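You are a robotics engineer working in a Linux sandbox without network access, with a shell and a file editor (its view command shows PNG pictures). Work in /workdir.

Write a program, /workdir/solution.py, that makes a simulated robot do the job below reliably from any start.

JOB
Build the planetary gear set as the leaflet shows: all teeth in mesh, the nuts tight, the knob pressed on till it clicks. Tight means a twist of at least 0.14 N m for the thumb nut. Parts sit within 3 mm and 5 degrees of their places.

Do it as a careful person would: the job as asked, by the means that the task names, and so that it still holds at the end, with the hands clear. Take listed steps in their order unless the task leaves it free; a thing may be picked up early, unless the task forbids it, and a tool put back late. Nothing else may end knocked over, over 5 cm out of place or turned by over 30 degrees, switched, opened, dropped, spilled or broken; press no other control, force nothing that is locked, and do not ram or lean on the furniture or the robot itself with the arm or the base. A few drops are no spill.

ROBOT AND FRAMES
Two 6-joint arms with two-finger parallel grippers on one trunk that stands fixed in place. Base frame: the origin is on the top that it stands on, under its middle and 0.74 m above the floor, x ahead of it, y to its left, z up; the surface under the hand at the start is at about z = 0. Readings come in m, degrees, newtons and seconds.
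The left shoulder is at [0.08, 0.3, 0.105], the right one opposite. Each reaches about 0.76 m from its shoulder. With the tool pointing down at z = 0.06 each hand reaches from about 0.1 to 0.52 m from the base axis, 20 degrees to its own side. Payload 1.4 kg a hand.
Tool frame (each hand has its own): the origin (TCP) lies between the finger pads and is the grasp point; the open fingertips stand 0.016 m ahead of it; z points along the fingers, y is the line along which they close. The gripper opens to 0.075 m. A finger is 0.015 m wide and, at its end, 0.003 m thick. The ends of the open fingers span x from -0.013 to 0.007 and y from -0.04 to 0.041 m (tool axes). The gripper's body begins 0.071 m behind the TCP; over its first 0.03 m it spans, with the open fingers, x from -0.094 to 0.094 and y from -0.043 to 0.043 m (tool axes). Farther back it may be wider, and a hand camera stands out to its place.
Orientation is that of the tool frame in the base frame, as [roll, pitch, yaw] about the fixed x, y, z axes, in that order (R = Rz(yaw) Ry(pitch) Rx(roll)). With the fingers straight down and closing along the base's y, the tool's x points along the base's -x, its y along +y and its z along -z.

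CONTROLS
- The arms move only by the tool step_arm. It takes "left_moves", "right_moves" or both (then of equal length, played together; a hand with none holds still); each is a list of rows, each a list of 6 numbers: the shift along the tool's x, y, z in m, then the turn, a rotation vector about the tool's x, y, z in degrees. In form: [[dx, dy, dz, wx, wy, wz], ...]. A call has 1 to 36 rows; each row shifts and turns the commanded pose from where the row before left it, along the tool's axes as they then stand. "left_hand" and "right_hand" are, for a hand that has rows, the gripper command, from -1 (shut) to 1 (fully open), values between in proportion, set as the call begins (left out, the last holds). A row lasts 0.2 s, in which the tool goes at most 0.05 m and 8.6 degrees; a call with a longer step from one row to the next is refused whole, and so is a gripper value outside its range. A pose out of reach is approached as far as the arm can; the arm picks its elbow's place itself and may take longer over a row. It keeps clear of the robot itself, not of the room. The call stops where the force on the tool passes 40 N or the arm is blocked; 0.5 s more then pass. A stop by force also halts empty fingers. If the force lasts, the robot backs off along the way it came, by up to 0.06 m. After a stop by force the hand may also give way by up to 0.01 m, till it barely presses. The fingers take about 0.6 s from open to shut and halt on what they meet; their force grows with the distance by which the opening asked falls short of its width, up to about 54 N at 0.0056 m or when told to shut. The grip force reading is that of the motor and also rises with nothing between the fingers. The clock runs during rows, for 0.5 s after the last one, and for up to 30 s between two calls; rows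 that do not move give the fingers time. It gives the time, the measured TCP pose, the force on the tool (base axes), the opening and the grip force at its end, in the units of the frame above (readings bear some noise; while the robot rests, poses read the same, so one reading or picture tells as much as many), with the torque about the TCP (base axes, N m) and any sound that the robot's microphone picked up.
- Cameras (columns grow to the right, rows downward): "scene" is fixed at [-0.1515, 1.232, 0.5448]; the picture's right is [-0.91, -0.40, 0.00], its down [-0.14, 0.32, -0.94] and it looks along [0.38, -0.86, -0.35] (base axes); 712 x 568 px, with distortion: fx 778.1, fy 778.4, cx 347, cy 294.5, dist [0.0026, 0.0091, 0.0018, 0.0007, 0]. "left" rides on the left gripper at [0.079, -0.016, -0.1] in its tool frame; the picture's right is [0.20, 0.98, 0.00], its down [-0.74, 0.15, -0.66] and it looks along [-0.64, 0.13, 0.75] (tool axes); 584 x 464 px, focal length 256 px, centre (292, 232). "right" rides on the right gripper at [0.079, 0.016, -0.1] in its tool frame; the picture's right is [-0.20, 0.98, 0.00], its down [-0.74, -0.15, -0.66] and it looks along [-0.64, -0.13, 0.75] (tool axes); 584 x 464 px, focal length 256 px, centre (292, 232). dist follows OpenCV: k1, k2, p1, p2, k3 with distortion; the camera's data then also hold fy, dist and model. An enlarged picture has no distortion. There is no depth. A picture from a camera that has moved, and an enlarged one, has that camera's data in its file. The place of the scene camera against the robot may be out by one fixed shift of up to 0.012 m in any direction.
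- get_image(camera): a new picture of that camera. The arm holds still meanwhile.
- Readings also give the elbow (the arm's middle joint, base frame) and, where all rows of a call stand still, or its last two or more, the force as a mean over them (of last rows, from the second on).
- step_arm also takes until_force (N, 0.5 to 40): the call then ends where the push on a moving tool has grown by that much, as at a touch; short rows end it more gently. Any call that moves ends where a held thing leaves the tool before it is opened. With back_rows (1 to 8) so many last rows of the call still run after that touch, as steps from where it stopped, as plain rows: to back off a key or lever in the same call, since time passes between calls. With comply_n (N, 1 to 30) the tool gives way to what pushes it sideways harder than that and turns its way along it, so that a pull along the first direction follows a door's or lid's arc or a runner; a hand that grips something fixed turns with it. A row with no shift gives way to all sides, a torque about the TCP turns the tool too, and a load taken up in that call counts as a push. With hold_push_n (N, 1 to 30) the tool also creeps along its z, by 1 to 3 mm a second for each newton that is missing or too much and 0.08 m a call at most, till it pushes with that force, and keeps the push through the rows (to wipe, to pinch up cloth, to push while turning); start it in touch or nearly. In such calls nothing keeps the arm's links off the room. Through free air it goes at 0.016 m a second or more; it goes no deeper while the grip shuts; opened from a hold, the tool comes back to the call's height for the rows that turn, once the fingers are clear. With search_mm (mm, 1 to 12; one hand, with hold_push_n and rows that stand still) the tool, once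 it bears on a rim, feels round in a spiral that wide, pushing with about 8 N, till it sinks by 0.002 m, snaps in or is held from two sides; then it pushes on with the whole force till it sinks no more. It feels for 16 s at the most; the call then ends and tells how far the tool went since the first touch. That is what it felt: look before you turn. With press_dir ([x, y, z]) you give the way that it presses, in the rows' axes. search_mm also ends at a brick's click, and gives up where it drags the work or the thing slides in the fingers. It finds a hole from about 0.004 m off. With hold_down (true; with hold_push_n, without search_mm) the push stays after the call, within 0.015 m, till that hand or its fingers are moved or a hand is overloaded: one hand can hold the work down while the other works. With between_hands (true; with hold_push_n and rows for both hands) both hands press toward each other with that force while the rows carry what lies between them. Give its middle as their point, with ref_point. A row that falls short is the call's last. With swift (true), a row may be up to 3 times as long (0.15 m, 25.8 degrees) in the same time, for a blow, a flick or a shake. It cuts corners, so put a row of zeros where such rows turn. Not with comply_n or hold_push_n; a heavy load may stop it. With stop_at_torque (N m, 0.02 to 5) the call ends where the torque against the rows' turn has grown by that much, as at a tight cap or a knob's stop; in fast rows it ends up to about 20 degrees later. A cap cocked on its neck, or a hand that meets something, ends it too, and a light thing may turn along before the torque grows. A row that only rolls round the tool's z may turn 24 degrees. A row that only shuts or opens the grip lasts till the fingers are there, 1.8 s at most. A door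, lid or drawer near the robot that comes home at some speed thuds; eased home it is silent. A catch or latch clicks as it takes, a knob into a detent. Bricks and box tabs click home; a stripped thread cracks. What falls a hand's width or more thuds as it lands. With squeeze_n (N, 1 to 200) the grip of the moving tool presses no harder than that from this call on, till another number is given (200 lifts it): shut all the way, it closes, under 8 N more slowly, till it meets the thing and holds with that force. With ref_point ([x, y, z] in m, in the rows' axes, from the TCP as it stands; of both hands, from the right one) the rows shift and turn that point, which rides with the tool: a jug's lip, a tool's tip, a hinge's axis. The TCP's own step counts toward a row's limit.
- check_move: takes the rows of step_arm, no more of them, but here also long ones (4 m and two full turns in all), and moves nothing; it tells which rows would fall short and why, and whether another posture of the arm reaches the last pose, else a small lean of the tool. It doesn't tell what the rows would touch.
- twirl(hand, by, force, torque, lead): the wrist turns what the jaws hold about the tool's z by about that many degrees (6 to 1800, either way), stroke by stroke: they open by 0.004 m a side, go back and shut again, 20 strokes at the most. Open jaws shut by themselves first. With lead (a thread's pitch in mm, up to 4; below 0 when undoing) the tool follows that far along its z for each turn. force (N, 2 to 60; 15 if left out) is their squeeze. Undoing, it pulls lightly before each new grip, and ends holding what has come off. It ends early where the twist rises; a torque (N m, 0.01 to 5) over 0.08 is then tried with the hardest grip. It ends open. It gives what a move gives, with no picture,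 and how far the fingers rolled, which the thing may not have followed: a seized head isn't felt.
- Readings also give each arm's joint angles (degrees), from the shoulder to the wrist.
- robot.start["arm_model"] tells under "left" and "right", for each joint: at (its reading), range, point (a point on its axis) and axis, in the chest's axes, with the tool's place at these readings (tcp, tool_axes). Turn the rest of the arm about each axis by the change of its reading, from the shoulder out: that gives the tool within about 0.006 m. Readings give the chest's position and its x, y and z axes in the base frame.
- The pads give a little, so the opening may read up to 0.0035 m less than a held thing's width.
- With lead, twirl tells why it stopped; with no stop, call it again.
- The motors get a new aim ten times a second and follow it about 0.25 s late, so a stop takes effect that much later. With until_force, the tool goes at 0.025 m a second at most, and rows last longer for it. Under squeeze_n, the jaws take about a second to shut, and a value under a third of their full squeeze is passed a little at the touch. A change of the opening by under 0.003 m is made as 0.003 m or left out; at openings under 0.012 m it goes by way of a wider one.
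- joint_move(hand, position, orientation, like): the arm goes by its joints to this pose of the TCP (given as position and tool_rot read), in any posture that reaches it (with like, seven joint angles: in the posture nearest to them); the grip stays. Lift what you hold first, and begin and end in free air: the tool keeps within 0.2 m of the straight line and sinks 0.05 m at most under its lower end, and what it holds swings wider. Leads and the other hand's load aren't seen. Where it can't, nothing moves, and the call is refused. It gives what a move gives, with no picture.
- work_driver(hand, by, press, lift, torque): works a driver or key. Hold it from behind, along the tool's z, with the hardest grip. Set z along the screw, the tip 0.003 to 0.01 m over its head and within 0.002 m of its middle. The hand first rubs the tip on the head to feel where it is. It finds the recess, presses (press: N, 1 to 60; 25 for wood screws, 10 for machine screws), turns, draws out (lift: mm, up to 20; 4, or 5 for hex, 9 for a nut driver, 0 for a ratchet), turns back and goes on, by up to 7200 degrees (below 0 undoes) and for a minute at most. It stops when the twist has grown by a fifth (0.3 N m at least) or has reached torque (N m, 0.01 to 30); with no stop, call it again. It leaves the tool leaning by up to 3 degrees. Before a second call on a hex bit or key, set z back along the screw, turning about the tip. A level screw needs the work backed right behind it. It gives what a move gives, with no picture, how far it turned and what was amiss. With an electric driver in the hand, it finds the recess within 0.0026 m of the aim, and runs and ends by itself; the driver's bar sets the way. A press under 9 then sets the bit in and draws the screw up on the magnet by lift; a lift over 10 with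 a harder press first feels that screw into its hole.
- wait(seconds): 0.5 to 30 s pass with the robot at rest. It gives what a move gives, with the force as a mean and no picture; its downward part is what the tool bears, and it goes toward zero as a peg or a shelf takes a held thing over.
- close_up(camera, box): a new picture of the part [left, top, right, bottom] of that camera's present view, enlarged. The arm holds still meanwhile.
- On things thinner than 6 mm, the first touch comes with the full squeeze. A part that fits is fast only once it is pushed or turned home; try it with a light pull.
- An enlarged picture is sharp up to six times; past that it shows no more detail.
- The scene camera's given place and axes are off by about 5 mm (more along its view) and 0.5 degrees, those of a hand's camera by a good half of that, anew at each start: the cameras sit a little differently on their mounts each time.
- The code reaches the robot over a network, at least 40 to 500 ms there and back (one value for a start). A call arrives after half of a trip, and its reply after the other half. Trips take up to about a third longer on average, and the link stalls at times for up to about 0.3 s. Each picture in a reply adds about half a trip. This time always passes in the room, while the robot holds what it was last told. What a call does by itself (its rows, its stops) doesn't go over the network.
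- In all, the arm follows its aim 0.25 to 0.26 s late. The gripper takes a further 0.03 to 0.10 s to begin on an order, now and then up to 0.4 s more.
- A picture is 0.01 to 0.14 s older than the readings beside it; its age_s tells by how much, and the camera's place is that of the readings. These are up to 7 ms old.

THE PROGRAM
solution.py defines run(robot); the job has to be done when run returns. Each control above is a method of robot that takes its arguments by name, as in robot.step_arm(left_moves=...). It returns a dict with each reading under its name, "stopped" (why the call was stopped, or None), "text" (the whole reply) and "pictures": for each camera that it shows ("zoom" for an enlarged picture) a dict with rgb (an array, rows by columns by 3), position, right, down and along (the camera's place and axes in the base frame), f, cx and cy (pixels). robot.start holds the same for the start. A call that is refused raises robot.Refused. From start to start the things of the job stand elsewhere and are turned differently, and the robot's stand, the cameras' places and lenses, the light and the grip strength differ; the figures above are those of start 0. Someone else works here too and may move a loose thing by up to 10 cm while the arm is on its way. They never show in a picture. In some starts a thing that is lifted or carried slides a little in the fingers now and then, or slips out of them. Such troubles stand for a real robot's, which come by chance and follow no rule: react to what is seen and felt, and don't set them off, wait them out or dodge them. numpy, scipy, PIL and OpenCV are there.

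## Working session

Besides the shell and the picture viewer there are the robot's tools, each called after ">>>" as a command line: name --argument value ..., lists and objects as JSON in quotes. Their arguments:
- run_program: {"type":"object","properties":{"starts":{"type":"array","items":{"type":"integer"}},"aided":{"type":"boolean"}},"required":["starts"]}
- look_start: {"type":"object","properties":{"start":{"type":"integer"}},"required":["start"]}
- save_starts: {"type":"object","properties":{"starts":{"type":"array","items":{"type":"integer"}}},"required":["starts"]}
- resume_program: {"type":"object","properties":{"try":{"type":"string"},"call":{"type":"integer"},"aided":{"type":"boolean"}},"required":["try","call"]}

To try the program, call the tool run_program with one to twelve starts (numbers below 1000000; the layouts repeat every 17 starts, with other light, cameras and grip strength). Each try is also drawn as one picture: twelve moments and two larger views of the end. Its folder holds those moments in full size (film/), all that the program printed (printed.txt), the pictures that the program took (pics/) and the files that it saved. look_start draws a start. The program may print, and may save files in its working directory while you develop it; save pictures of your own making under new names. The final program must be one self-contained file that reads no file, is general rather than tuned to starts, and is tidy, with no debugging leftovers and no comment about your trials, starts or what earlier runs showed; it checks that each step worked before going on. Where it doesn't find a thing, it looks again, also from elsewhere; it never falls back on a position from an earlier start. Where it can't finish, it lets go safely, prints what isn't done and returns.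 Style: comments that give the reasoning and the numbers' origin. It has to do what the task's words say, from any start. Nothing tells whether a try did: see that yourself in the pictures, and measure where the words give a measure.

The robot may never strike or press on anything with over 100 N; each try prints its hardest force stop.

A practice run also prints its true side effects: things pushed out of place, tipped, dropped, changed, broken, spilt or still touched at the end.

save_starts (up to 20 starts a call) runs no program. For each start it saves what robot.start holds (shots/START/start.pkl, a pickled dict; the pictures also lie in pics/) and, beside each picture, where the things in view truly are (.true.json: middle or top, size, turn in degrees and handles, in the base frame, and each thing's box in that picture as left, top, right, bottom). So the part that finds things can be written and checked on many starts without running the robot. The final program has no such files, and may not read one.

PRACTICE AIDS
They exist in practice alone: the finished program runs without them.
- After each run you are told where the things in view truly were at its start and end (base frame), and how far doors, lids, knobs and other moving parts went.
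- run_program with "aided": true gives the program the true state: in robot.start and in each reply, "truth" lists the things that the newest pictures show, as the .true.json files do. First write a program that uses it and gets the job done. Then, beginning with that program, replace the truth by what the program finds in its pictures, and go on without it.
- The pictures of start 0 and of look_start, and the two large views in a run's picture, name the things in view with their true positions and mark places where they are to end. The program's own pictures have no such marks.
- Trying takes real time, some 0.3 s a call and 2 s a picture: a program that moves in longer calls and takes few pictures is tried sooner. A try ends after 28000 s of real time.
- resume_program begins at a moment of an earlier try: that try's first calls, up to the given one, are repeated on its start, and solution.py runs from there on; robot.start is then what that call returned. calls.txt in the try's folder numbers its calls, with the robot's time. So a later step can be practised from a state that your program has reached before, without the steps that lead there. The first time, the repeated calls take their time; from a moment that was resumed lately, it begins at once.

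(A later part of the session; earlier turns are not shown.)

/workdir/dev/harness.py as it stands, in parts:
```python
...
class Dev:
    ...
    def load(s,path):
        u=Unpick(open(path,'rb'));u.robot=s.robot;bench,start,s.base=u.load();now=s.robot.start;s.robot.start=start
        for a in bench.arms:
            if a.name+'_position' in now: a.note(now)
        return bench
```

```bash
cd /workdir/dev; cat src/60_world.py src/70_handle.py
```

```text
# ---------------------------------------------------------------- the bench as a whole


class Bench:
    """What is known of the bench, and the arms' ways across it."""

    def __init__(self, robot):
        self.arms = [Arm(robot, name) for name in ("left", "right")]  # after the survey, the builder comes first
        self.stand = self.leaflet = None
        self.loose = []  # things on the table
        self.built = []  # things on the stand, with poses in the stand's frame
        self.table, self.tints = TableMap(), {}
        self.stale = False  # whether things were taken since the table was mapped
        self.chance = np.random.default_rng(0)

    @property
    def builder(self):
        return self.arms[0]

    def other(self, arm):
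        return self.arms[arm is self.arms[0]]

    def work(self):
        """The stand and what is on it."""
        return [(STAND.solids, self.stand)] + [(thing.shape.solids, self.stand @ thing.pose) for thing in self.built]

    def around(self, without=None):
        return [thing for thing in self.loose if thing is not without and thing.weight > 0.03]

    def room(self, arm, width, load=None, without=None):
        other = self.other(arm)
        obstacles = [(TRUNK, np.eye(4))] + self.work() + [(LEAFLET, self.leaflet)] * (self.leaflet is not None)
        obstacles += [(thing.shape.solids, thing.pose) for thing in self.around(without)]
        obstacles += list(zip(LINKS, links(other.side, PARKED + other.offset))) + hand_groups(other.pose_at(PARKED), other.width)
        return Room(arm, obstacles, width, load)

    def travel(self, arm, q, opening=None):
        """Moves an arm through free air. Only one arm is out at a time."""
        if q is not PARKED:
            self.park(self.other(arm))
        path = None if q is None else self.room(arm, max(arm.width, opening or 0), arm.load).route(q)
        if path is None:
            raise Trouble("the %s arm has no free way" % arm.name)
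        arm.follow(path, rest=1, opening=opening)
        if np.abs(arm.q - q).max() > rad(8):
            raise Trouble("the %s arm fell short" % arm.name)

    def park(self, arm):
        if np.abs(arm.q - PARKED).max() > rad(8):
            self.travel(arm, PARKED)

    def sweep(self, arm):
        """Pictures of the arm's side of the table, from high over its foot, looking left and then right of it."""
        pictures = []
        for each in self.arms:
            self.park(each)
        for roll, azimuths in ((-100, range(-90, 52, 20)), (80, range(70, -72, -20))):
            for azimuth in azimuths:
                arm.follow([tucked(rad([azimuth, 0, 0, 0, 0, roll]))], rest=1)
                pictures.append(overview(arm))
        arm.follow([PARKED])
        self.tints[arm.name] = wood_tint(pictures)
        return pictures

    def blobs(self, picture):
        return Blobs(picture, self.tints[picture.arm.name])

    def notice(self, pictures):
        """Adds these pictures to the map of the table, and what they show to the loose things."""
        sightings = []
        for picture in pictures:
            blobs, eye = self.blobs(picture), picture.camera[:3, 3]
            self.table.add(blobs)
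            for shape, pose, overlap in blobs.things():
                # A sighting counts for more the better it matches, the nearer the camera and the nearer the stand.
                offset = act(inv(self.stand), pose[:3, 3])
                weight = overlap ** 4 * min(1, (0.45 / norm(pose[:3, 3] - eye)) ** 4) * np.exp(-(norm(offset) / 0.65) ** 6)
                if shape is not STAND and np.abs(offset).max() > 0.08 and norm(pose[:2, 3] - picture.arm.base) < 0.9:
                    sightings.append((shape, pose, weight))
        for shape, pose, weight in sorted(sightings, key=lambda sighting: -sighting[2]):
            gaps = [norm(thing.place - pose[:2, 3]) / (0.012 + 0.7 * min(shape.radius, thing.shape.radius)) for thing in self.loose]
            if min(gaps, default=2) > 1:
                self.loose.append(Thing(shape, pose))
                gaps.append(0)
            self.loose[np.argmin(gaps)].add(shape, pose, weight + 1e-9)
        LOG('things', [(t.shape.name[:5], (t.place * 1e3).round().astype(int).tolist(), round(float(t.weight), 2)) for t in self.around()])

    def chart(self, pictures):
        self.table, self.loose = TableMap(), []
        self.notice(pictures)
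        self.leaflet = self.table.leaflet(self.stand[:2, 3])

    def look_at(self, arm, place):
        """A wide picture of a place from one of its nearer and steeper viewpoints, another one each time."""
        views = viewpoints(self.room(arm, arm.width, arm.load), np.r_[place, 0], self.chance, 12)
        if not views:
            raise Trouble("the %s arm can't look there" % arm.name)
        self.travel(arm, min(views, key=lambda view: abs(view[1] - 0.33) - 0.2 * (arm.pose_at(view[0]) @ arm.mount)[2, 3] / view[1])[0])
        picture = overview(arm)
        LOG('look', picture=picture)
        return picture

    def look_round(self, place, count=2):
        arm = min(self.arms, key=lambda arm: norm(arm.base - place) + 0.15 * (arm is not self.builder))
        self.notice([self.look_at(arm, place) for _ in range(count)])

    def search(self, round_number):
        """Looks for things again: by sweeps as at first, and in every other round from close by, all round the stand."""
        if round_number % 2 == 0:
            self.notice([picture for arm in self.arms for picture in self.sweep(arm)])
            return
        places = self.stand[:2, 3] + np.vstack([circle(0.17, 6), circle(0.4, 10)])
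        for place in places[self.table.shares(places[:, None] + circle(0.06, 8))[..., 0].max(1) > 0.5]:
            with contextlib.suppress(Trouble):
                self.look_round(place, 1)

    def survey(self):
        """Finds everything, and with the stand as a gauge, the errors of both arms."""
        for arm in self.arms:
            measure_mount(arm)
            arm.follow([tucked(arm.q * (1, 0, 0, 0, 0, 0)), PARKED])
        pictures, fits = [], []
        while not fits:
            if len(pictures) > 64:
                raise Trouble("the stand is not to be seen")
            pictures += [picture for arm in self.arms for picture in self.sweep(arm)]
            fits = [fit_stand_anyhow(picture, pose)[0] for picture in pictures
                    for shape, pose, _ in self.blobs(picture).things() if shape is STAND]
            fits = sorted([fit for fit in fits if fit.quality > 0.75], key=lambda fit: -fit.quality * fit.count)
        fits = [fit for fit in fits if (np.abs(to_vector(inv(fits[0].pose) @ fit.pose)) < [0.15] * 3 + [0.4] * 3).all()]
        self.stand = calibrate(self.arms, fits)
        self.arms.sort(key=lambda arm: norm(arm.base - self.stand[:2, 3]))
        self.chart(pictures)
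        for arm in self.arms:
            for q in telling_views(self.room(arm, FULL_OPENING), self.stand, self.chance, 8):
                with contextlib.suppress(Trouble):
                    self.travel(arm, q)
                if arm.mount_quality < 0.9:
                    measure_mount(arm)
                known = sum(fit.picture.arm is arm for fit in fits) > 1
                picture = photograph(arm, surroundings(STAND, self.stand, 0.01 if known else 0.06))
                fit = Fit(picture, STAND, self.stand, LOOSE, search=0.02 if known else 0.06, reach=0.01)
                fit = Fit(picture, STAND, fit.pose, LOOSE, reach=0.003)
                LOG('view', arm.name, fit=fit)
                if fit.quality > 0.7:
                    fits.append(fit)
                    self.stand = calibrate(self.arms, fits)
            self.park(arm)
        self.chart(pictures)

    def view_stand(self, arm):
        """The stand's pose as this arm sees it from where it is: its remaining errors cancel near here."""
        picture = photograph(arm, surroundings(STAND, self.stand, -0.02))
        cover = self.work()[1:] + ([(arm.load.shape.solids, arm.pose @ arm.load.pose)] if arm.load else [])
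        fit = Fit(picture, STAND, self.stand, (0.003, 0.003, 0.002, 0.004, 0.004, 0.02), cover, search=0.004)
        LOG('stand', to_vector(inv(self.stand) @ fit.pose) * 1e3, fit=fit)
        if fit.quality < 0.5:
            raise Astray("the stand is not where it was")
        self.stand = standing(*fit.pose[:2, 3], 0, yaw_of(fit.pose))
        return fit.pose

    def find_stand(self):
        """Finds the stand again, with what is on it, within 0.1 m of where it was."""
        for _ in range(3):
            picture, fits = self.look_at(self.builder, self.stand[:2, 3]), []
            for offset in np.vstack([(0, 0), circle(0.07, 6)]):
                pose = shift(*offset, 0) @ self.stand
                for search, reach in ((0.045, 0.012), (0, 0.005), (0, 0.002)):
                    cover = [(thing.shape.solids, pose @ thing.pose) for thing in self.built]
                    fit = Fit(picture, STAND, pose, (0.02, 0.02, 0.003, 0.006, 0.006, 0.15), cover, search, reach)
                    pose = standing(*fit.pose[:2, 3], 0, yaw_of(fit.pose))
                fits.append((fit.quality * (fit.count > 80), pose, fit))
            quality, pose, fit = max(fits, key=lambda found: found[0])
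            LOG('found stand', to_vector(inv(self.stand) @ pose) * 1e3, fit=fit)
            if quality > 0.6:
                self.stand = pose
                return
        raise Trouble("the stand is not to be seen")


# ---------------------------------------------------------------- picking up and putting down


class Grip:
    """How a part is held: its width there, the fingertips' height over its foot, and the sites (x, y, yaw) on it.

    Each site serves again after each of so many equal turns about the part's axis.
    """

    def __init__(self, width, height, sites=((0, 0, 0),), turns=24):
        self.width, self.height, self.sites = width, height, sites
        self.turns = np.arange(turns) * TAU / turns

    def holds(self, tilt):
        """The tool's poses in the part's frame. A tilted hand stands on one corner of its fingertips."""
        corner, behind = (0.0075, 0.0068) if tilt >= 0 else (-0.006, -0.0068)
        tool = shift(-behind * (1 - abs(tilt) / rad(60)), 0, 0) @ turn(1, np.pi - tilt) @ shift(-corner, 0, -TIP)
        return [standing(x, y, self.height, yaw) @ tool for x, y, yaw in self.sites]


# Gears are held by their hubs, the ring by its wall, the carrier by an arm, and the long spacer above a planet's hub.
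GRIPS = {
    SHORT: Grip(0.016, 0.0015),
    BEARING: Grip(0.022, 0.001),
    PLANET: Grip(0.029, 0.014),
    SUN: Grip(0.018, 0.02),
    RING: Grip(0.013, 0.0025, [(0.0612, 0, TAU / 4), (0.0612, 0, -TAU / 4)]),
    LONG: Grip(0.0146, 0.0185),
    CARRIER: Grip(0.022, 0.001, [(0, 0.03, TAU / 4), (0, 0.03, -TAU / 4)], 3),
    NUT: Grip(0.026, 0.004),
    KNOB: Grip(0.042, 0.030),
}
PLAY = 0.012  # how much wider than a part the fingers stand when they come down round it
RELEASE = 0.005  # and when they let it go on the stand
LOOK = 0.055  # height from which a part on the table is looked at; above all loose parts
ENTRY = POST_TOP + 0.012  # height of a part's foot on its way over the posts
# Tilting the hand lengthens its reach, but takes the camera down: past 30 degrees it sees the stand too flat.
MOUNT_TILTS = rad([0, 10, 20, 30])
TILTS = rad([0, 10, 20, 30, -15, 40, -25, 45, 50, 55])


def raised(tool, height, slant=0.5):
    """The tool lifted by this height, and drawn back against its tilt, which spares reach."""
    return shift(*-slant * height * tool[:2, 2], height) @ tool


def stations(room, poses, hold, heights, slant, least, enough):
    """Those poses of a part that the hand can serve, with a gap of at least least at all these heights.

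    The best come first: with a gap of enough, and with the wrist near its middle.
    """
    found = []
    for pose in poses:
        path = [room.arm.joints(raised(pose @ hold, height, slant), rad(5)) for height in heights]
        if all(q is not None for q in path):
            gap = enough
            for q in path:
                gap = room.gap(q, gap) if gap > least else gap
            if gap > least:
                found.append((0.3 * abs(path[0][5]) - 3 * gap / enough, pose))
    return [pose for _, pose in sorted(found, key=lambda station: station[0])]


def turned(shape, pose):
    return [pose @ turn(2, angle) for angle in GRIPS[shape].turns]


def table_stations(bench, arm, thing, hold, poses, least=0.003):
    room = bench.room(arm, GRIPS[thing.shape].width + PLAY, without=thing)
    return stations(room, poses, hold, (0, 0.02, LOOK), 0.5, least, 0.015)


def stand_stations(bench, shape, hold, seat, least=0.001):
    room = bench.room(bench.builder, GRIPS[shape].width + RELEASE)
    return stations(room, turned(shape, bench.stand @ seat), hold, np.linspace(0, ENTRY - seat[2, 3], 4), 0, least, 0.006)


def sight(bench, arm, thing, search):
    """Corrects a loose part's pose from an enlarged picture. If it isn't there, the surroundings are looked over."""
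    picture = photograph(arm, surroundings(thing.shape, thing.pose, search + 0.002))

    def fit_as(shape):
        doubt = np.multiply(leeway(shape, 0.01, 0.01), (1, 1, 0.3, 1, 1, 1))
        return (fit_any_turn if search > 0.005 else Fit)(picture, shape, thing.pose, doubt, search=search)

    fit = fit_as(thing.shape)
    LOG('sight', thing.shape.name, (fit.pose[:3, 3] - thing.pose[:3, 3]) * 1e3, 'z', fit.pose[2, 3] * 1e3, fit=fit)
    if fit.quality > PRESENT:
        thing.pose = levelled(fit.pose)
        return
    name, thing.votes = thing.shape.name, {}
    fit = max((fit_as(shape) for shape in PARTS if shape.colour == thing.shape.colour), key=lambda fit: fit.quality)
    if fit.quality > 0.6:
        thing.add(fit.shape, fit.pose, 10)
    else:
        thing.misses += 1
        rise(arm)
        bench.look_round(thing.place)
    raise Trouble("no %s where it was seen" % name)


def first_search(bench, arm, thing):
    """How far off a part may have been charted: that grows with the range, and the helper is less well calibrated."""
    return 0.015 + 0.05 * max(0, norm(thing.place - arm.base) - 0.45) + 0.01 * (arm is not bench.builder)


def inspect(arm):
    """Finds how the load lies in the fingers; it may have slid."""
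    load = arm.load
    picture = photograph(arm, surroundings(load.shape, arm.pose @ load.pose, 0.008))
    guess = picture.tool @ load.pose
    fit = Fit(picture, load.shape, guess, leeway(load.shape, 0.001, 0.01), search=0.002)
    slid = Fit(picture, load.shape, guess, leeway(load.shape, 0.003, 0.1), search=0.007, reach=0.003)
    LOG('held', load.shape.name, ((inv(picture.tool) @ fit.pose)[:3, 3] - load.pose[:3, 3]) * 1e3, 'lean', np.degrees(lean_of(fit.pose)), 'slid', slid.quality, ((inv(picture.tool) @ slid.pose)[:3, 3] - load.pose[:3, 3]) * 1e3, np.degrees(lean_of(slid.pose)), fit=fit)
    if slid.quality > fit.quality + 0.08:
        fit = slid
    if fit.quality < PRESENT:
        raise Trouble("the %s lies badly in the fingers" % load.shape.name)
    load.pose = inv(picture.tool) @ fit.pose


def pick(bench, arm, thing, hold, pose):
    """Takes a thing off the table, with this hold on it as if it stood at pose."""
    shape, grip, angle = thing.shape, GRIPS[thing.shape], yaw_of(inv(thing.pose) @ pose)
    LOG('==== pick', shape.name, arm.name, thing.place * 1e3, 'r', norm(thing.place - arm.base), 'tilt', np.degrees(np.pi - lean_of(hold)))
    bench.travel(arm, arm.joints(raised(pose @ hold, LOOK)), grip.width + PLAY)
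    for search, height in ((first_search(bench, arm, thing), shape.height - grip.height + 0.005), (0.003, 0)):
        sight(bench, arm, thing, search)
        pose = thing.pose @ turn(2, angle) if shape is CARRIER else standing(*thing.pose[:3, 3], yaw_of(pose))
        if height and not table_stations(bench, arm, thing, hold, [standing(*thing.place, 0, yaw_of(pose))], -0.002):
            raise Trouble("the %s has to be taken another way" % shape.name)
        arm.glide(raised(pose @ hold, height))
    arm.settle(pose @ hold, 0.001, 0.001, 3)
    LOG('at grasp', (arm.pose[:3, 3] - (pose @ hold)[:3, 3]) * 1e3, arm.force)
    arm.grip(0)
    LOG('closed', arm.width * 1e3, (arm.pose[:3, 3] - (pose @ hold)[:3, 3]) * 1e3, arm.force)
    if not -0.0045 < arm.width - grip.width < 0.002:  # the pads give by up to 3.5 mm
        arm.grip(grip.width + PLAY)
        raise Trouble("the fingers did not close on the %s as they should" % shape.name)
    arm.load = Thing(shape, inv(arm.pose) @ thing.pose)
    arm.load.pose[1, 3] = inv(hold)[1, 3]  # the fingers have drawn it to their middle
    arm.load.origin = thing.pose
    bench.loose.remove(thing)
    bench.stale = True
    arm.glide(raised(arm.pose, LOOK))
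    inspect(arm)


def put_down(bench, arm, pose):
    """Stands the load on the table, feeling for its top."""
    load = arm.load
    LOG('==== put down', load.shape.name, pose[:3, 3] * 1e3)
    bench.travel(arm, arm.joints(raised(pose @ inv(load.pose), LOOK)))
    with contextlib.suppress(Trouble):
        inspect(arm)
    arm.glide(raised(pose @ inv(load.pose), 0.012))
    arm.settle(raised(pose @ inv(load.pose), 0.012), 0.003, 0.003, 2)
    arm.sink(0.03)
    arm.ease()
    thing, arm.load = Thing(load.shape, pose), None
    thing.add(load.shape, arm.pose @ load.pose, 10)
    bench.loose.append(thing)
    arm.grip(GRIPS[load.shape].width + PLAY)
    arm.glide(raised(arm.pose, LOOK))


def rise(arm):
    """Draws the hand up till it and its load are above the posts, or as far as it can: straight up if possible."""
    lowest = act(arm.pose, [(0, 0, TIP)] + ([arm.load.pose[:3, 3]] if arm.load else []))[:, 2].min()
    for share, slant in itertools.product((1, 0.6, 0.3), (0, 0.5, 1.5)):
        path = arm.line_to(raised(arm.pose, share * (ENTRY - lowest), slant))
        if lowest < ENTRY - 0.005 and all(q is not None for q in path):
            arm.follow(path, 0.015, 1)
            return


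# ---------------------------------------------------------------- getting a part within easy reach


def grasps(bench, arm, things, tilt, holds, tried):
    """Ways (arm, thing, hold, pose) to take one of these things at this tilt, unless that failed before."""
    for thing, hold in itertools.product(sorted(things, key=lambda thing: norm(thing.place - arm.base)), holds):
        key = arm.name, *thing.place.round(2), tilt
        if key not in tried:
            for pose in table_stations(bench, arm, thing, hold, turned(thing.shape, standing(*thing.place, 0, yaw_of(thing.pose))))[:1]:
                yield key, (arm, thing, hold, pose)


def staging(bench, arm, thing, hold, mounting):
    """A pose on bare wood, apart from everything, where this arm can put the thing and the builder can take it."""
    places = bench.builder.base + grid(0.44, 0.02)
    reach, radius = norm(places - bench.builder.base, axis=1), thing.shape.radius
    footprint = np.vstack([circle(radius + 0.02, 12), circle(radius / 2, 6)])
    fit = (bench.table.shares(places[:, None] + footprint)[..., 0].min(1) > 0.6) & (reach > 0.17) & (reach < 0.5)
    for other in bench.around() + [Thing(STAND, bench.stand)]:
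        fit &= norm(places - other.place, axis=1) > radius + other.shape.radius + 0.025
    cost = np.abs(reach - 0.3) + 0.6 * np.abs(norm(places - arm.base, axis=1) - 0.3) + 0.2 * norm(places - thing.place, axis=1)
    for place in places[fit][np.argsort(cost[fit])][:120:3]:
        for pose in table_stations(bench, arm, thing, hold, turned(thing.shape, standing(*place)), 0.008)[:2]:
            if any(next(grasps(bench, bench.builder, [Thing(thing.shape, pose)], tilt, holds, ()), None) for tilt, holds in mounting):
                return pose
    return None


def relay(bench, things, mounting, tried):
    """Moves one of these things to where the builder can take it with a mounting hold; tells whether it could."""
    helper = bench.other(bench.builder)
    choices = sorted(itertools.product(TILTS, bench.arms), key=lambda choice: abs(choice[0]) + rad(15) * (choice[1] is helper))
    for tilt, arm in choices:
        for key, (_, thing, hold, pose) in grasps(bench, arm, things, tilt, GRIPS[things[0].shape].holds(tilt), tried):
            if bench.stale:
                bench.table, bench.stale = TableMap(), False
                bench.notice(bench.sweep(bench.builder))
                return True
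            spot = staging(bench, arm, thing, hold, mounting)
            if spot is not None:
                tried.add(key)
                pick(bench, arm, thing, hold, pose)
                # The spot was planned for the hold, whereas the load's frame goes with its teeth.
                put_down(bench, arm, levelled(spot @ hold @ arm.load.pose))
                return True
    return False


def rake(bench, thing, tried):
    """Draws in a thing that lies beyond any grasp; tells whether it could.

    The shut fingers reach farthest on their side, with the camera out of the table's way. They hook the ring
    inside its wall and the carrier in its hole, and bear on the middle of anything else.
    """
    arm = min(bench.arms, key=lambda arm: norm(arm.base - thing.place))
    bearing = bearing_of(thing.place - arm.base)
    hook = {RING: (-0.046, 0, 0.008), CARRIER: (0, 0, 0.004)}.get(thing.shape, (0, 0, thing.shape.height))
    if norm(thing.place - arm.base) < 0.55:
        return False
    for pull, tilt, swerve, roll in itertools.product((0.1, 0.06, 0.03), rad([45, 50, 55, 60, 64]), rad([0, 25, -25]), (1, -1)):
        key, pose = (*thing.place.round(2), tilt), standing(*thing.place, 0, bearing)
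        hold = hand_pose(hook, 0, tilt) @ turn(2, roll * TAU / 4) @ shift(0, 0, -TIP)
        way = polar(-pull, bearing + swerve)
        room = bench.room(arm, 0, Thing(thing.shape, inv(hold) @ inv(pose) @ thing.pose), thing)
        poses = [shift(*share * way, 0) @ pose for share in np.linspace(0, 1, 5)]
        if key not in tried and len(stations(room, poses, hold, (0, 0.02, LOOK), 0.8, 0.003, 0.01)) == len(poses):
            break
    else:
        return False
    tried.add(key)
    LOG('==== rake', thing.shape.name, thing.place * 1e3, pull, np.degrees([tilt, swerve]), roll)
    bench.travel(arm, arm.joints(raised(pose @ hold, LOOK, 0.8)), 0)
    for search, height in ((first_search(bench, arm, thing), 0.02), (0.004, 0.012)):
        sight(bench, arm, thing, search)
        tool = standing(*thing.pose[:3, 3], bearing) @ hold
        arm.glide(raised(tool, height, 0))
    arm.settle(raised(tool, 0.012, 0), 0.002, 0.003, 3)
    arm.sink(0.012 if hook[2] < thing.shape.height else 0.02)
    start = arm.pose
    arm.glide(shift(*way, 0) @ start, 0.008)
    LOG('raked', (arm.pose[:3, 3] - start[:3, 3]) * 1e3, arm.force)
    thing.pose, thing.votes, bench.stale = shift(*way, 0) @ thing.pose, {}, True
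    arm.ease()
    rise(arm)
    bench.look_round(thing.place)
    return True


def make_way(bench, thing, tried):
    """Moves the nearest neighbour, on the robot's side if there is one, away from a thing that can't be got at."""
    toward = (bench.builder.base - thing.place) / norm(bench.builder.base - thing.place)
    for other in sorted(bench.around(thing), key=lambda other: norm(other.place - thing.place - 0.08 * toward))[:3]:
        mounting = [(tilt, GRIPS[other.shape].holds(tilt)) for tilt in MOUNT_TILTS]
        if norm(other.place - thing.place) < 0.3 and other.weight > 0.1 and relay(bench, [other], mounting, tried):
            return True
    return False


def fetch(bench, shape, seat, count, tried):
    """One move toward having a part in the builder's hand, held so that it can go to the seat; count are left."""
    things = [thing for thing in bench.around() if thing.shape is shape]
    things = sorted(things, key=lambda thing: (thing.misses, -thing.weight))[:count]
    mounting = [(tilt, [hold for hold in GRIPS[shape].holds(tilt) if stand_stations(bench, shape, hold, seat)]) for tilt in MOUNT_TILTS]
    if things and things[0].misses < 2 + len(tried) % 2:
        for tilt, holds in mounting:
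            for key, way in grasps(bench, bench.builder, things, tilt, holds, tried):
                tried.add(key)
                pick(bench, *way)
                return
        if relay(bench, things, mounting, tried) or any(rake(bench, thing, tried) for thing in things):
            return
        if any(make_way(bench, thing, tried) for thing in things):
            return
    bench.search(sum(key[0] == "search" for key in tried))
    tried.add(("search", len(tried)))
```

```bash
cd /workdir/dev; cat src/80_build.py harness.py lay.py show.py rec.py
```

```text
# ---------------------------------------------------------------- building

NUT_START, NUT_SEAT, PITCH = 0.071, 0.064, 0.00125  # a nut's foot where its thread begins and ends
NUT_OPENING = 0.038


def rock(arm, radius):
    """Rocks the load by half a tooth either way and leads it round a small circle, so that it finds its way in."""
    start, pivot = arm.pose, shift(*(arm.pose @ arm.load.pose)[:3, 3])
    swing, path = min(0.25, 0.004 / arm.load.shape.radius), []
    for phase in np.linspace(0, 2 * TAU, 17)[1:]:
        aside = shift(*polar(radius * (phase < 2 * TAU), phase), 0)
        path.append(arm.joints(aside @ pivot @ turn(2, swing * np.sin(0.75 * phase)) @ inv(pivot) @ start, rad(-2)))
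    arm.follow(path, 0.004, 2)


def work_down(arm, stand, goal, enough):
    """Lowers the load toward the height goal, rocking it where it is held up; tells whether it got below enough."""
    def height():
        return (inv(stand) @ arm.pose @ arm.load.pose)[2, 3]

    for radius in (0, 0.0012, 0.0022, 0.0022):
        if radius:
            rock(arm, radius)
            LOG('  rocked', radius * 1e3, height() * 1e3, arm.force)
        if arm.force[2] < 3 or not radius:
            arm.sink(height() - goal)
        if height() < enough:
            return True
    return False


def see_on_stand(bench, arm, shape, pose, margin=0.008):
    picture = photograph(arm, surroundings(shape, pose, margin))
    cover = [group for group in bench.work() if norm(group[1][:3, 3] - pose[:3, 3]) > 0.012 or group[0] is not shape.solids]
    fit = fit_any_turn(picture, shape, pose, leeway(shape, 0.002, 0.01), cover, 0.003)
    LOG('seen', shape.name, to_vector(inv(pose) @ fit.pose)[:3] * 1e3, 'z', fit.pose[2, 3] * 1e3, fit=fit)
    return fit


def mount(bench, seat, gates):
    """Brings the builder's load to its seat, and lets it go. Gates are the heights at which it can catch."""
    arm, shape, level = bench.builder, bench.builder.load.shape, seat[2, 3]
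    poses = stand_stations(bench, shape, inv(arm.load.pose), seat, -0.003)
    if not poses:
        raise Trouble("the %s can't be put on as it is held" % shape.name)
    seat, stand = inv(bench.stand) @ poses[0], bench.stand

    def at(height):
        return stand @ shift(0, 0, height - level) @ seat @ inv(arm.load.pose)

    bench.travel(arm, arm.joints(at(ENTRY)))
    stand = bench.view_stand(arm)
    inspect(arm)
    for gate in gates:
        for _ in range(3):
            if (inv(stand) @ arm.pose @ arm.load.pose)[2, 3] > gate + 0.002:
                if gate < POST_TOP - 0.015:
                    arm.glide(at(gate + 0.008), 0.01)
                    stand = bench.view_stand(arm)
                    inspect(arm)
                arm.settle(at(gate + 0.004), 0.0006, 0.0015)
            LOG('gate', gate * 1e3, (inv(stand @ seat) @ arm.pose @ arm.load.pose)[:3, 3] * 1e3 + (0, 0, level * 1e3), arm.force)
            if work_down(arm, stand, max(gate - 0.006, level), gate - 0.0035):
                break
            arm.ease()
            arm.glide(at(gate + 0.012), 0.01)
            stand = bench.view_stand(arm)
            inspect(arm)
        else:
            raise Trouble("the %s does not go on" % shape.name)
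    if not work_down(arm, stand, level, level + 0.003):
        raise Trouble("the %s does not go down" % shape.name)
    arm.ease()
    LOG('seat', level * 1e3, (inv(stand @ seat) @ arm.pose @ arm.load.pose)[:3, 3] * 1e3, arm.force, arm.torque * 100)
    arm.load = None
    arm.grip(GRIPS[shape].width + RELEASE)
    arm.glide(shift(0, 0, ENTRY - level - GRIPS[shape].height) @ arm.pose)


def seated(bench, shape, seat):
    """Whether a part of this kind is seen on its seat, from where the hand is or else from elsewhere."""
    arm = bench.builder
    for attempt in range(3):
        if attempt:
            bench.look_at(arm, (bench.stand @ seat)[:2, 3])
        stand = bench.view_stand(arm)
        fit = see_on_stand(bench, arm, shape, stand @ seat)
        found = inv(stand) @ fit.pose
        if fit.quality > PRESENT and norm(found[:3, 3] - seat[:3, 3]) < 0.003:
            bench.built.append(Thing(shape, standing(*seat[:3, 3], yaw_of(found))))
            return True
    return False


def recover(bench, trouble):
    """Gets the hands clear and empty after trouble, and finds what went astray."""
    for arm in bench.arms:
        lost = arm.load and arm.width < 0.004
        place = arm.pose[:2, 3]
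        if lost:
            arm.load = None
        arm.ease()
        rise(arm)
        if arm.load:
            put_down(bench, arm, arm.load.origin)
        if lost:
            bench.look_round(place)
    if isinstance(trouble, Astray):
        bench.find_stand()


def persist(bench, task, tries):
    """Repeats a task, with a recovery after any trouble, until it tells that it is done."""
    for _ in range(tries):
        try:
            if task():
                return
        except Trouble as trouble:
            print("Trying again:", trouble)
            LOG('TROUBLE', str(trouble))
            with contextlib.suppress(Trouble):
                recover(bench, trouble)
    raise Trouble("it did not work out in %d tries" % tries)


def install(bench, shape, seat, gates, count):
    tried, unseen = set(), []

    def task():
        if not unseen and not bench.builder.load:
            fetch(bench, shape, seat, count, tried)
        if bench.builder.load:
            mount(bench, seat, gates)
            unseen.append(seat)
        if unseen:
            done = seated(bench, shape, seat)
            unseen.clear()
            return done
        return False

    persist(bench, task, 16)


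def swing(bench, nut):
    """The longest turn that the hand can make round a nut: its hold, and its yaws, clockwise."""
    room, best = bench.room(bench.builder, NUT_OPENING), (0, None, [])
    yaws = bearing_of(nut[:2, 3] - bench.builder.base) - rad(np.arange(-150, 151, 7.5))
    for tilt in MOUNT_TILTS:
        hold = GRIPS[NUT].holds(tilt)[0]
        free = [bool(stations(room, [standing(*nut[:2, 3], NUT_SEAT, yaw)], hold, (0, 0.01), 0, 0.001, 0.002)) for yaw in yaws]
        for is_free, run in itertools.groupby(zip(free, yaws), key=lambda pair: pair[0]):
            run = [yaw for _, yaw in run]
            best = max(best, (is_free * (len(run) - 10 * tilt), hold, run), key=lambda choice: choice[0])
    if len(best[2]) < 4:
        raise Trouble("the hand has no room to turn the nut")
    return best[1:]


def screw(bench, thing):
    """Runs a nut down and tightens it, stroke by stroke; tells whether it is tight.

    Its twist grows to 0.2 N m within some 20 degrees of meeting the carrier, and steeply after that. The reading
    is good to 0.1 N m, so 0.35 N m read is safely over the 0.14 N m asked for.
    """
    arm, nut = bench.builder, bench.stand @ thing.pose
    hold, yaws = swing(bench, nut)
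    LOG('==== screw', len(yaws) * 7.5, np.degrees(np.pi - lean_of(hold)))

    def at(yaw, height=0.0):
        return standing(*nut[:2, 3], nut[2, 3] + height, yaw) @ hold

    above = [yaw for yaw in yaws if arm.joints(at(yaw, 0.018)) is not None]
    yaw = above[0] if above else yaws[0]
    bench.travel(arm, arm.joints(at(yaw, 0.018)), NUT_OPENING)
    nut = bench.view_stand(arm) @ thing.pose
    arm.glide(at(yaw, 0.003))
    for _ in range(int(1.5 * (NUT_START - NUT_SEAT) / PITCH * TAU / (yaws[0] - yaws[-1])) + 3):
        arm.follow([arm.joints(at(back, 0.001), rad(-2)) for back in yaws[::-1] if back >= yaw], rest=1)
        fit = see_on_stand(bench, arm, NUT, nut, 0.006)
        if fit.quality < PRESENT:
            raise Astray("the nut is not where it was")
        nut = levelled(fit.pose)
        thing.pose[2, 3] = nut[2, 3]
        arm.settle(at(yaws[0]), 0.001, 0.0015, 3)
        arm.grip(0)
        if arm.width < GRIPS[NUT].width - 0.004:
            arm.grip(NUT_OPENING)
            raise Trouble("the fingers missed the nut")
        # The stroke leans on the nut by a millimetre, so that its thread takes.
        stroke = [arm.joints(at(yaw, PITCH * (yaw - yaws[0]) / TAU - 0.001), rad(-2)) for yaw in yaws[1:]]
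        try:
            stopped = arm.follow(stroke, expected="torque", stop_at_torque=0.15)
            LOG('stroke', stopped, np.degrees(wrap(yaw_of(arm.pose @ inv(hold)) - yaws[-1])), (arm.pose @ inv(hold) - nut)[:3, 3] * 1e3, arm.force, arm.torque * 100)
            tight = stopped and nut[2, 3] < NUT_SEAT + 0.003 and twist(arm, nut)
        finally:
            arm.grip(NUT_OPENING)
        yaw = yaws[0] + wrap(yaw_of(arm.pose @ inv(hold)) - yaws[0] + np.pi - 0.5) - np.pi + 0.5
        if tight:
            fit = see_on_stand(bench, arm, NUT, nut, 0.006)
            thing.pose[2, 3] = NUT_SEAT
            rise(arm)
            return fit.quality > PRESENT and fit.pose[2, 3] < NUT_SEAT + 0.0025
    rise(arm)
    return False


def twist(arm, nut):
    """Turns the held nut on in small steps; tells whether the twist got to the full amount."""
    pivot = shift(*nut[:3, 3])
    for _ in range(12):
        q = arm.joints(pivot @ turn(2, rad(-3)) @ inv(pivot) @ arm.pose, rad(1))
        if q is None:
            break
        arm.follow([q], rest=2)
        LOG('  twist', arm.torque * 100, arm.force, arm.width * 1e3)
        if arm.torque[2] > 0.35:
            return True
    return False


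def press(bench, thing):
    """Presses on the middle of the knob with the shut fingertips; tells whether it clicked."""
    arm, knob = bench.builder, bench.stand @ thing.pose
    room, tips = bench.room(arm, 0), Grip(0, KNOB.height + 0.002)
    ways = [(pose, hold) for tilt in TILTS for hold in tips.holds(tilt)
            for pose in stations(room, turned(KNOB, knob), hold, (0, 0.012), 0, 0.0005, 0.002)[:1]]
    if not ways:
        raise Trouble("the knob is out of reach")
    pose, hold = ways[0]
    bench.travel(arm, arm.joints(raised(pose @ hold, 0.012, 0)), 0)
    fit = see_on_stand(bench, arm, KNOB, bench.view_stand(arm) @ thing.pose)
    if fit.quality < PRESENT:
        raise Astray("the knob is not where it was")
    tool = standing(*fit.pose[:3, 3], yaw_of(pose)) @ hold
    arm.settle(raised(tool, 0.003, 0), 0.001, 0.002)
    for _ in range(20):
        # Each leg adds 3 to 5 N, and sets the yielding wrist upright again. The robot itself stops at 40 N.
        stopped = arm.glide(raised(tool, arm.pose[2, 3] - tool[2, 3] - 0.005, 0), 0.003, 2, expected="force")
        LOG('  press', (arm.pose[:3, 3] - tool[:3, 3]) * 1e3, arm.force, arm.heard)
        if stopped or clicked(arm):
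            break
    arm.ease()
    arm.glide(raised(tool, 0.012, 0), 0.005)
    return clicked(arm)


def clicked(arm):
    return "snap" in arm.heard or "click" in arm.heard


# The leaflet's steps: the part, its seats, the height of its foot there, and the heights at which it can catch
# on the way down (the top of a post, of a bearing, of the middle pin, of the planets' teeth, of the carrier, of the sun).
MIDDLE = np.zeros((1, 2))
STEPS = [
    (SHORT, POSTS, DISC_TOP, [POST_TOP]),
    (BEARING, POSTS, 0.022, [POST_TOP]),
    (PLANET, POSTS, 0.022, [0.029]),
    (SUN, MIDDLE, 0.022, [PIN_TOP, 0.034]),
    (RING, MIDDLE, 0.022, [0.034]),
    (LONG, POSTS, 0.029, [POST_TOP]),
    (CARRIER, MIDDLE, 0.055, [POST_TOP]),
    (NUT, POSTS, NUT_START, [POST_TOP]),
    (KNOB, MIDDLE, 0.053, [0.063, 0.060]),
]


def build(bench, shape, places, level, gates):
    for number, place in enumerate(places):
        bench.builder.heard = ""
        install(bench, shape, shift(*place, level), gates, len(places) - number)
        thing = bench.built[-1]
        if shape is NUT:
            persist(bench, lambda: screw(bench, thing), 4)
        if shape is KNOB:
            persist(bench, lambda: clicked(bench.builder) or press(bench, thing), 4)


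def withdraw(bench):
    """Puts down whatever is still held, and parks the arms."""
    with contextlib.suppress(Trouble):
        recover(bench, None)
    for arm in bench.arms:
        with contextlib.suppress(Trouble):
            bench.park(arm)


def run(robot):
    bench, steps = Bench(robot), list(STEPS)
    try:
        bench.survey()
        while steps:
            build(bench, *steps[0])
            steps.pop(0)
        print("The gear set is built: nuts tight, knob clicked on.")
    except Trouble as trouble:
        print("Not done: %s (%s)." % (", ".join(step[0].name for step in steps), trouble))
    if bench.stand is not None:
        withdraw(bench)
"""Development harness: records calls, logs fits, saves checkpoints for resume_program."""
import sys,os,pickle,time,traceback,io
sys.path.insert(0,'/workdir/dev')
import numpy as np,cv2
import main
from rec import Recorder
from sv import draw
class Pick(pickle.Pickler):
    def persistent_id(s,o):
        if isinstance(o,Recorder): return 'robot'
        if isinstance(o,main.Shape) and getattr(main,NAMES.get(id(o),''),None) is o: return NAMES[id(o)]
NAMES={id(v):k for k,v in vars(main).items() if isinstance(v,main.Shape)}
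class Unpick(pickle.Unpickler):
    def persistent_load(s,p): return s.robot if p=='robot' else getattr(main,p)
def fmt(w):
    if isinstance(w,np.ndarray): return np.array2string(w,precision=1,suppress_small=True,max_line_width=200)
    if isinstance(w,(float,np.floating)): return '%.3g'%w
    return str(w)
class Dev:
    def __init__(s,robot):
        s.robot=Recorder(robot);s.log=open('log.txt','w');s.k=0;main.LOG=s.LOG;s.base=0;os.makedirs('fits',exist_ok=True);s.cpu=time.process_time()
    def LOG(s,*w,fit=None,picture=None):
        t='%d '%(s.robot.n+s.base)+' '.join(fmt(x) for x in w)
        if fit is not None or picture is not None:
            s.k+=1;name='fits/%03d_%s'%(s.k,str(w[0]).replace(' ','_'));im=None
            for f in (fit if isinstance(fit,list) else [fit] if fit is not None else []):
                im=draw(f,1,im);t+=' q%.2f n%d'%(f.quality,f.count)
                s.robot.mark(what='fit',tag=w,shape=f.shape.name,seen=f.seen,f=f.picture.f,centre=f.picture.centre,quality=f.quality,tool=f.picture.tool,camera=f.picture.camera,width=f.picture.width,k=s.k)
            cv2.imwrite(name+'.jpg',(picture.rgb if im is None else im)[:,:,::-1],[cv2.IMWRITE_JPEG_QUALITY,92]);t+=' #%d'%s.k
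        print(t,file=s.log,flush=True)
    def save(s,bench,**more):
        n=s.robot.n+s.base
        if hasattr(bench,'pictures'): keep,bench.pictures=bench.pictures,[]
        Pick(open('state%d.pkl'%n,'wb')).dump((bench,s.robot.start,n));s.LOG('checkpoint',n)
    def load(s,path):
        u=Unpick(open(path,'rb'));u.robot=s.robot;bench,start,s.base=u.load();now=s.robot.start;s.robot.start=start
        for a in bench.arms:
            if a.name+'_position' in now: a.note(now)
        return bench
import pickle,numpy as np,cv2
from main import *
T=pickle.load(open('truth.pkl','rb'))
W={'gear stand':STAND,'short spacer':SHORT,'sealed bearing':BEARING,'planet gear':PLANET,'sun gear':SUN,'ring gear':RING,'long spacer':LONG,'carrier plate':CARRIER,'thumb nut':NUT,'hand knob':KNOB}
COL={STAND:(200,200,200),SHORT:(0,0,0),BEARING:(90,90,255),PLANET:(230,200,0),SUN:(255,0,0),RING:(0,160,160),LONG:(255,255,255),CARRIER:(120,120,120),NUT:(120,0,120),KNOB:(255,100,100)}
if __name__=='__main__':
  ims=[]
  for s in range(17):
    im=np.full((260,520,3),(190,160,110),np.uint8);P=lambda p:(int(260-p[1]*270),int(240-p[0]*270))
    st=[t for t in T[s] if t['name']=='gear stand'][0]['centre'];B=np.array([[.06,.3],[.06,-.3]]);d=norm(B-st[:2],axis=1);bi=d.argmin()
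    for b in B:
        cv2.circle(im,P(b),13,(40,40,40),-1)
        for r in(.46,.68): cv2.circle(im,P(b),int(r*270),(170,140,90),1)
    far=[]
    for t in T[s]:
        if t['name'] in W:
            sh=W[t['name']];cv2.circle(im,P(t['centre']),max(2,int((.08 if sh is STAND else sh.radius)*270)),COL[sh],2 if sh is RING else -1)
            r=norm(B-t['centre'][:2],axis=1)
            if r[bi]>.5: far.append('%s %.2f/%.2f'%(t['name'][:4],r[bi],r[1-bi]))
        elif t['name']=='leaflet':
            c=np.array(t['centre'][:2]);u=polar(.2,rad(t['yaw']));cv2.line(im,P(c-u),P(c+u),(255,255,255),3)
    cv2.putText(im,str(s),(5,25),0,.8,(0,0,0),2);ims.append(im);print(s,len([t for t in T[s] if t['name'] in W]),'LR'[bi],d.round(2),'; '.join(far))
  ims.append(ims[0]*0);cv2.imwrite('a.png',np.vstack([np.hstack(ims[i:i+3]) for i in range(0,18,3)])[:,:,::-1])
import sys,glob,cv2
from mont import mont
d=glob.glob('/workdir/runs/*'+sys.argv[1])[-1] if not sys.argv[1].startswith('/') else sys.argv[1]
ks=[]
for a in sys.argv[2].split(','):
    ks+=list(range(int(a.split('-')[0]),int(a.split('-')[-1])+1))
ims=[]
for k in ks:
    for f in glob.glob(d+'/fits/%03d_*'%k):
        im=cv2.resize(cv2.imread(f)[:,:,::-1],(584,464));cv2.putText(im,f.split('/')[-1][:-4],(4,20),0,.7,(255,255,0),2);ims.append(im)
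c=int(sys.argv[3]) if len(sys.argv)>3 else 3
mont(ims,'/workdir/dev/a.png',c,size=(min(584,1600//c),min(464,1271//c)),gain=1.4)
import pickle, cv2, numpy as np, glob
def pack(r):
    r=dict(r);r['pictures']={k:{**p,'rgb':cv2.imencode('.png',p['rgb'],[cv2.IMWRITE_PNG_COMPRESSION,1])[1]} for k,p in (r.get('pictures') or {}).items()};return r
def unpack(r):
    r=dict(r);r['pictures']={k:{**p,'rgb':cv2.imdecode(p['rgb'],1)} for k,p in r['pictures'].items()};return r
class Recorder:
    def __init__(s,robot):
        s.robot=robot;s.start=robot.start;s.Refused=robot.Refused;s.f=open('rec.pkl','wb');s.n=0;s.log('start',{},robot.start);s.last=robot.start
    def log(s,name,k,r):
        pickle.dump((name,k,pack(r) if isinstance(r,dict) else r),s.f);s.f.flush()
    def mark(s,**k): s.log('mark',k,None)
    def __getattr__(s,name):
        def call(**k):
            try: r=getattr(s.robot,name)(**k)
            except s.Refused as e: s.log(name,k,'refused '+str(e));raise
            s.n+=1;s.log(name,k,r);s.last=r;return r
        return call
def load(d):
    f=open(d+'/rec.pkl','rb')
    while True:
        try: yield pickle.load(f)
        except (EOFError,pickle.UnpicklingError): return
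def runs(n): return sorted(glob.glob(f'/workdir/runs/{n:03d}_*'),key=lambda d:int(d.split('start')[-1]))
```

```bash
cd /workdir/dev; cat mklay.py; python -c "
import pickle
L=pickle.load(open('layouts.pkl','rb'));print(type(L),L[0].keys() if isinstance(L[0],dict) else [type(x) for x in L[0]])
"; cat /workdir/solution.py | head -30; ls /workdir/runs | tail -5; df -h /workdir | tail -1; du -sh /workdir/runs
```

```text
from sv import *
from lay import W,COL
TR=pickle.load(open('truth.pkl','rb'));cal=pickle.load(open('cal.pkl','rb'));out={};ims=[]
for s in range(17):
    arms,P=stitched(s);tint={n:wood_tint([p for p in P if p.arm.name==n]) for n in arms}
    for n,a in arms.items(): a.offset,a.skew=cal[s][n]
    M=TableMap();S=[]
    for p in P:
        B=Blobs(p,tint[p.arm.name]);M.add(B)
        S+=[(sh,pose,o**4*min(1,(0.45/norm(pose[:3,3]-p.camera[:3,3]))**4)) for sh,pose,o in B.things() if norm(pose[:2,3]-p.arm.base)<(0.85 if p.arm.offset.any() else .4)]
    T=gather(S);tr=[t for t in TR[s] if t['name']=='gear stand'][0];st=np.array(tr['centre'][:2]);L=M.leaflet(st)
    things=[(W[t['name']].name,standing(*t['centre'][:2],0,rad(t['yaw']))) for t in TR[s] if t['name'] in W and t is not tr]
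    for sh in PARTS:
        n=3 if sh in(SHORT,BEARING,PLANET,LONG,NUT) else 1
        for t in T:
            if t.shape is sh and sum(a==sh.name for a,_ in things)<n and min(norm(p[:2,3]-t.place) for a,p in things if a==sh.name or 1)>.03 and norm(t.place-st)<.62: things.append((sh.name,t.pose))
    out[s]=dict(stand=standing(*st,0,rad(tr['yaw'])),leaflet=L,things=things,table=M.layers)
    Bs=np.array([[.06,.3],[.06,-.3]]);bi=norm(Bs-st,axis=1).argmin()
    print(s,len(things),[(a[:4],norm(Bs-p[:2,3],axis=1)[[bi,1-bi]].round(2).tolist()) for a,p in things if a in('thumb nut','knob') and (norm(Bs[bi]-p[:2,3])>.5 or norm(Bs[bi]-p[:2,3])<.15)])
    w=M.layers[...,1]/(M.layers[...,0]+1e-3);im=cv2.resize((np.dstack([w*190,w*160,w*110])).astype(np.uint8)[::-1,::-1],None,fx=1.3,fy=1.3)[60:320];Pp=lambda p:(int((1-p[1])*260),int((1.1-p[0])*260)-60)
    im=np.ascontiguousarray(im)
    for b in Bs:
        cv2.circle(im,Pp(b),13,(40,40,40),-1)
        for r in(.46,.68): cv2.circle(im,Pp(b),int(r*260),(170,140,90),1)
    for a,p in things:
        sh=[x for x in PARTS if x.name==a][0];cv2.circle(im,Pp(p[:2,3]),max(3,int(sh.radius*260)),COL[sh],2 if sh is RING else -1)
    cv2.circle(im,Pp(st),20,(200,200,200),-1)
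    if L is not None: cv2.polylines(im,[np.array([Pp(x) for x in act(L,lifted(rectangle(0,.2,-.215,.215),0))])],True,(255,255,255),1)
    cv2.putText(im,str(s),(5,25),0,.8,(255,255,0),2);ims.append(im)
pickle.dump(out,open('layouts.pkl','wb'))
ims.append(ims[0]*0);cv2.imwrite('a.png',np.vstack([np.hstack(ims[i:i+3]) for i in range(0,18,3)])[:,:,::-1])
<class 'dict'> dict_keys(['stand', 'leaflet', 'things', 'table'])
import sys; sys.path.insert(0,'/workdir/dev')
from exp import *
def run(robot):
    x=X(robot,'/workdir/runs/019_start7/state497.pkl',653);a=x.a;b=x.b;D=x.D
    knob=b.stand@standing(0,0,.053,0)
    def look():
        pic=photograph(a,surroundings(KNOB,knob,.008))
        f=max([Fit(pic,KNOB,knob@turn(2,k*KNOB.period/4),(.002,.002,.002,.01,.01,.2),search=.003) for k in range(4)],key=lambda f:f.quality)
        D.LOG('knob',(inv(b.stand)@f.pose)[:3,3]*1e3,[(t['centre'],t['foot_top_z'],t['tilt'],t['yaw']) for t in D.robot.last['truth'] if 'knob' in t['name']],fit=f);return levelled(f.pose)
    knob=look();y=x.yaw()
    at=lambda z:standing(*knob[:2,3],z,y)@Grip(0,.0415).tool((0,0,0),0)
    h=lambda:(a.pose@inv(at(0)))[2,3]
    a.settle(at(knob[2,3]+.006),.001,.002);a.grip(0);look()
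    for i in range(20):
        a.glide(at(h()-.006),.003,2);x.rd('press',(a.pose[:3,3]-at(0)[:3,3])*1e3)
        if i%3==2: look()
        if a.reply['stopped'] or 'lick' in a.reply['text']: D.LOG(a.reply['text'][-400:],list(a.reply));break
        if a.force[2]>34: break
    look()
    for i in range(3): a.glide(at(max(h()+.004+.0015*a.force[2],knob[2,3]+.006)),.01,2);x.rd('up',(a.pose[:3,3]-at(0)[:3,3])*1e3)
    a.grip(.05);a.settle(at(knob[2,3]+.006),.001,.002);look()
019_start7
020_start7
021_start7
022_start7
023_start7
/dev/vda        252G  4.6G   77G   6% /
3.0G	/workdir/runs
```

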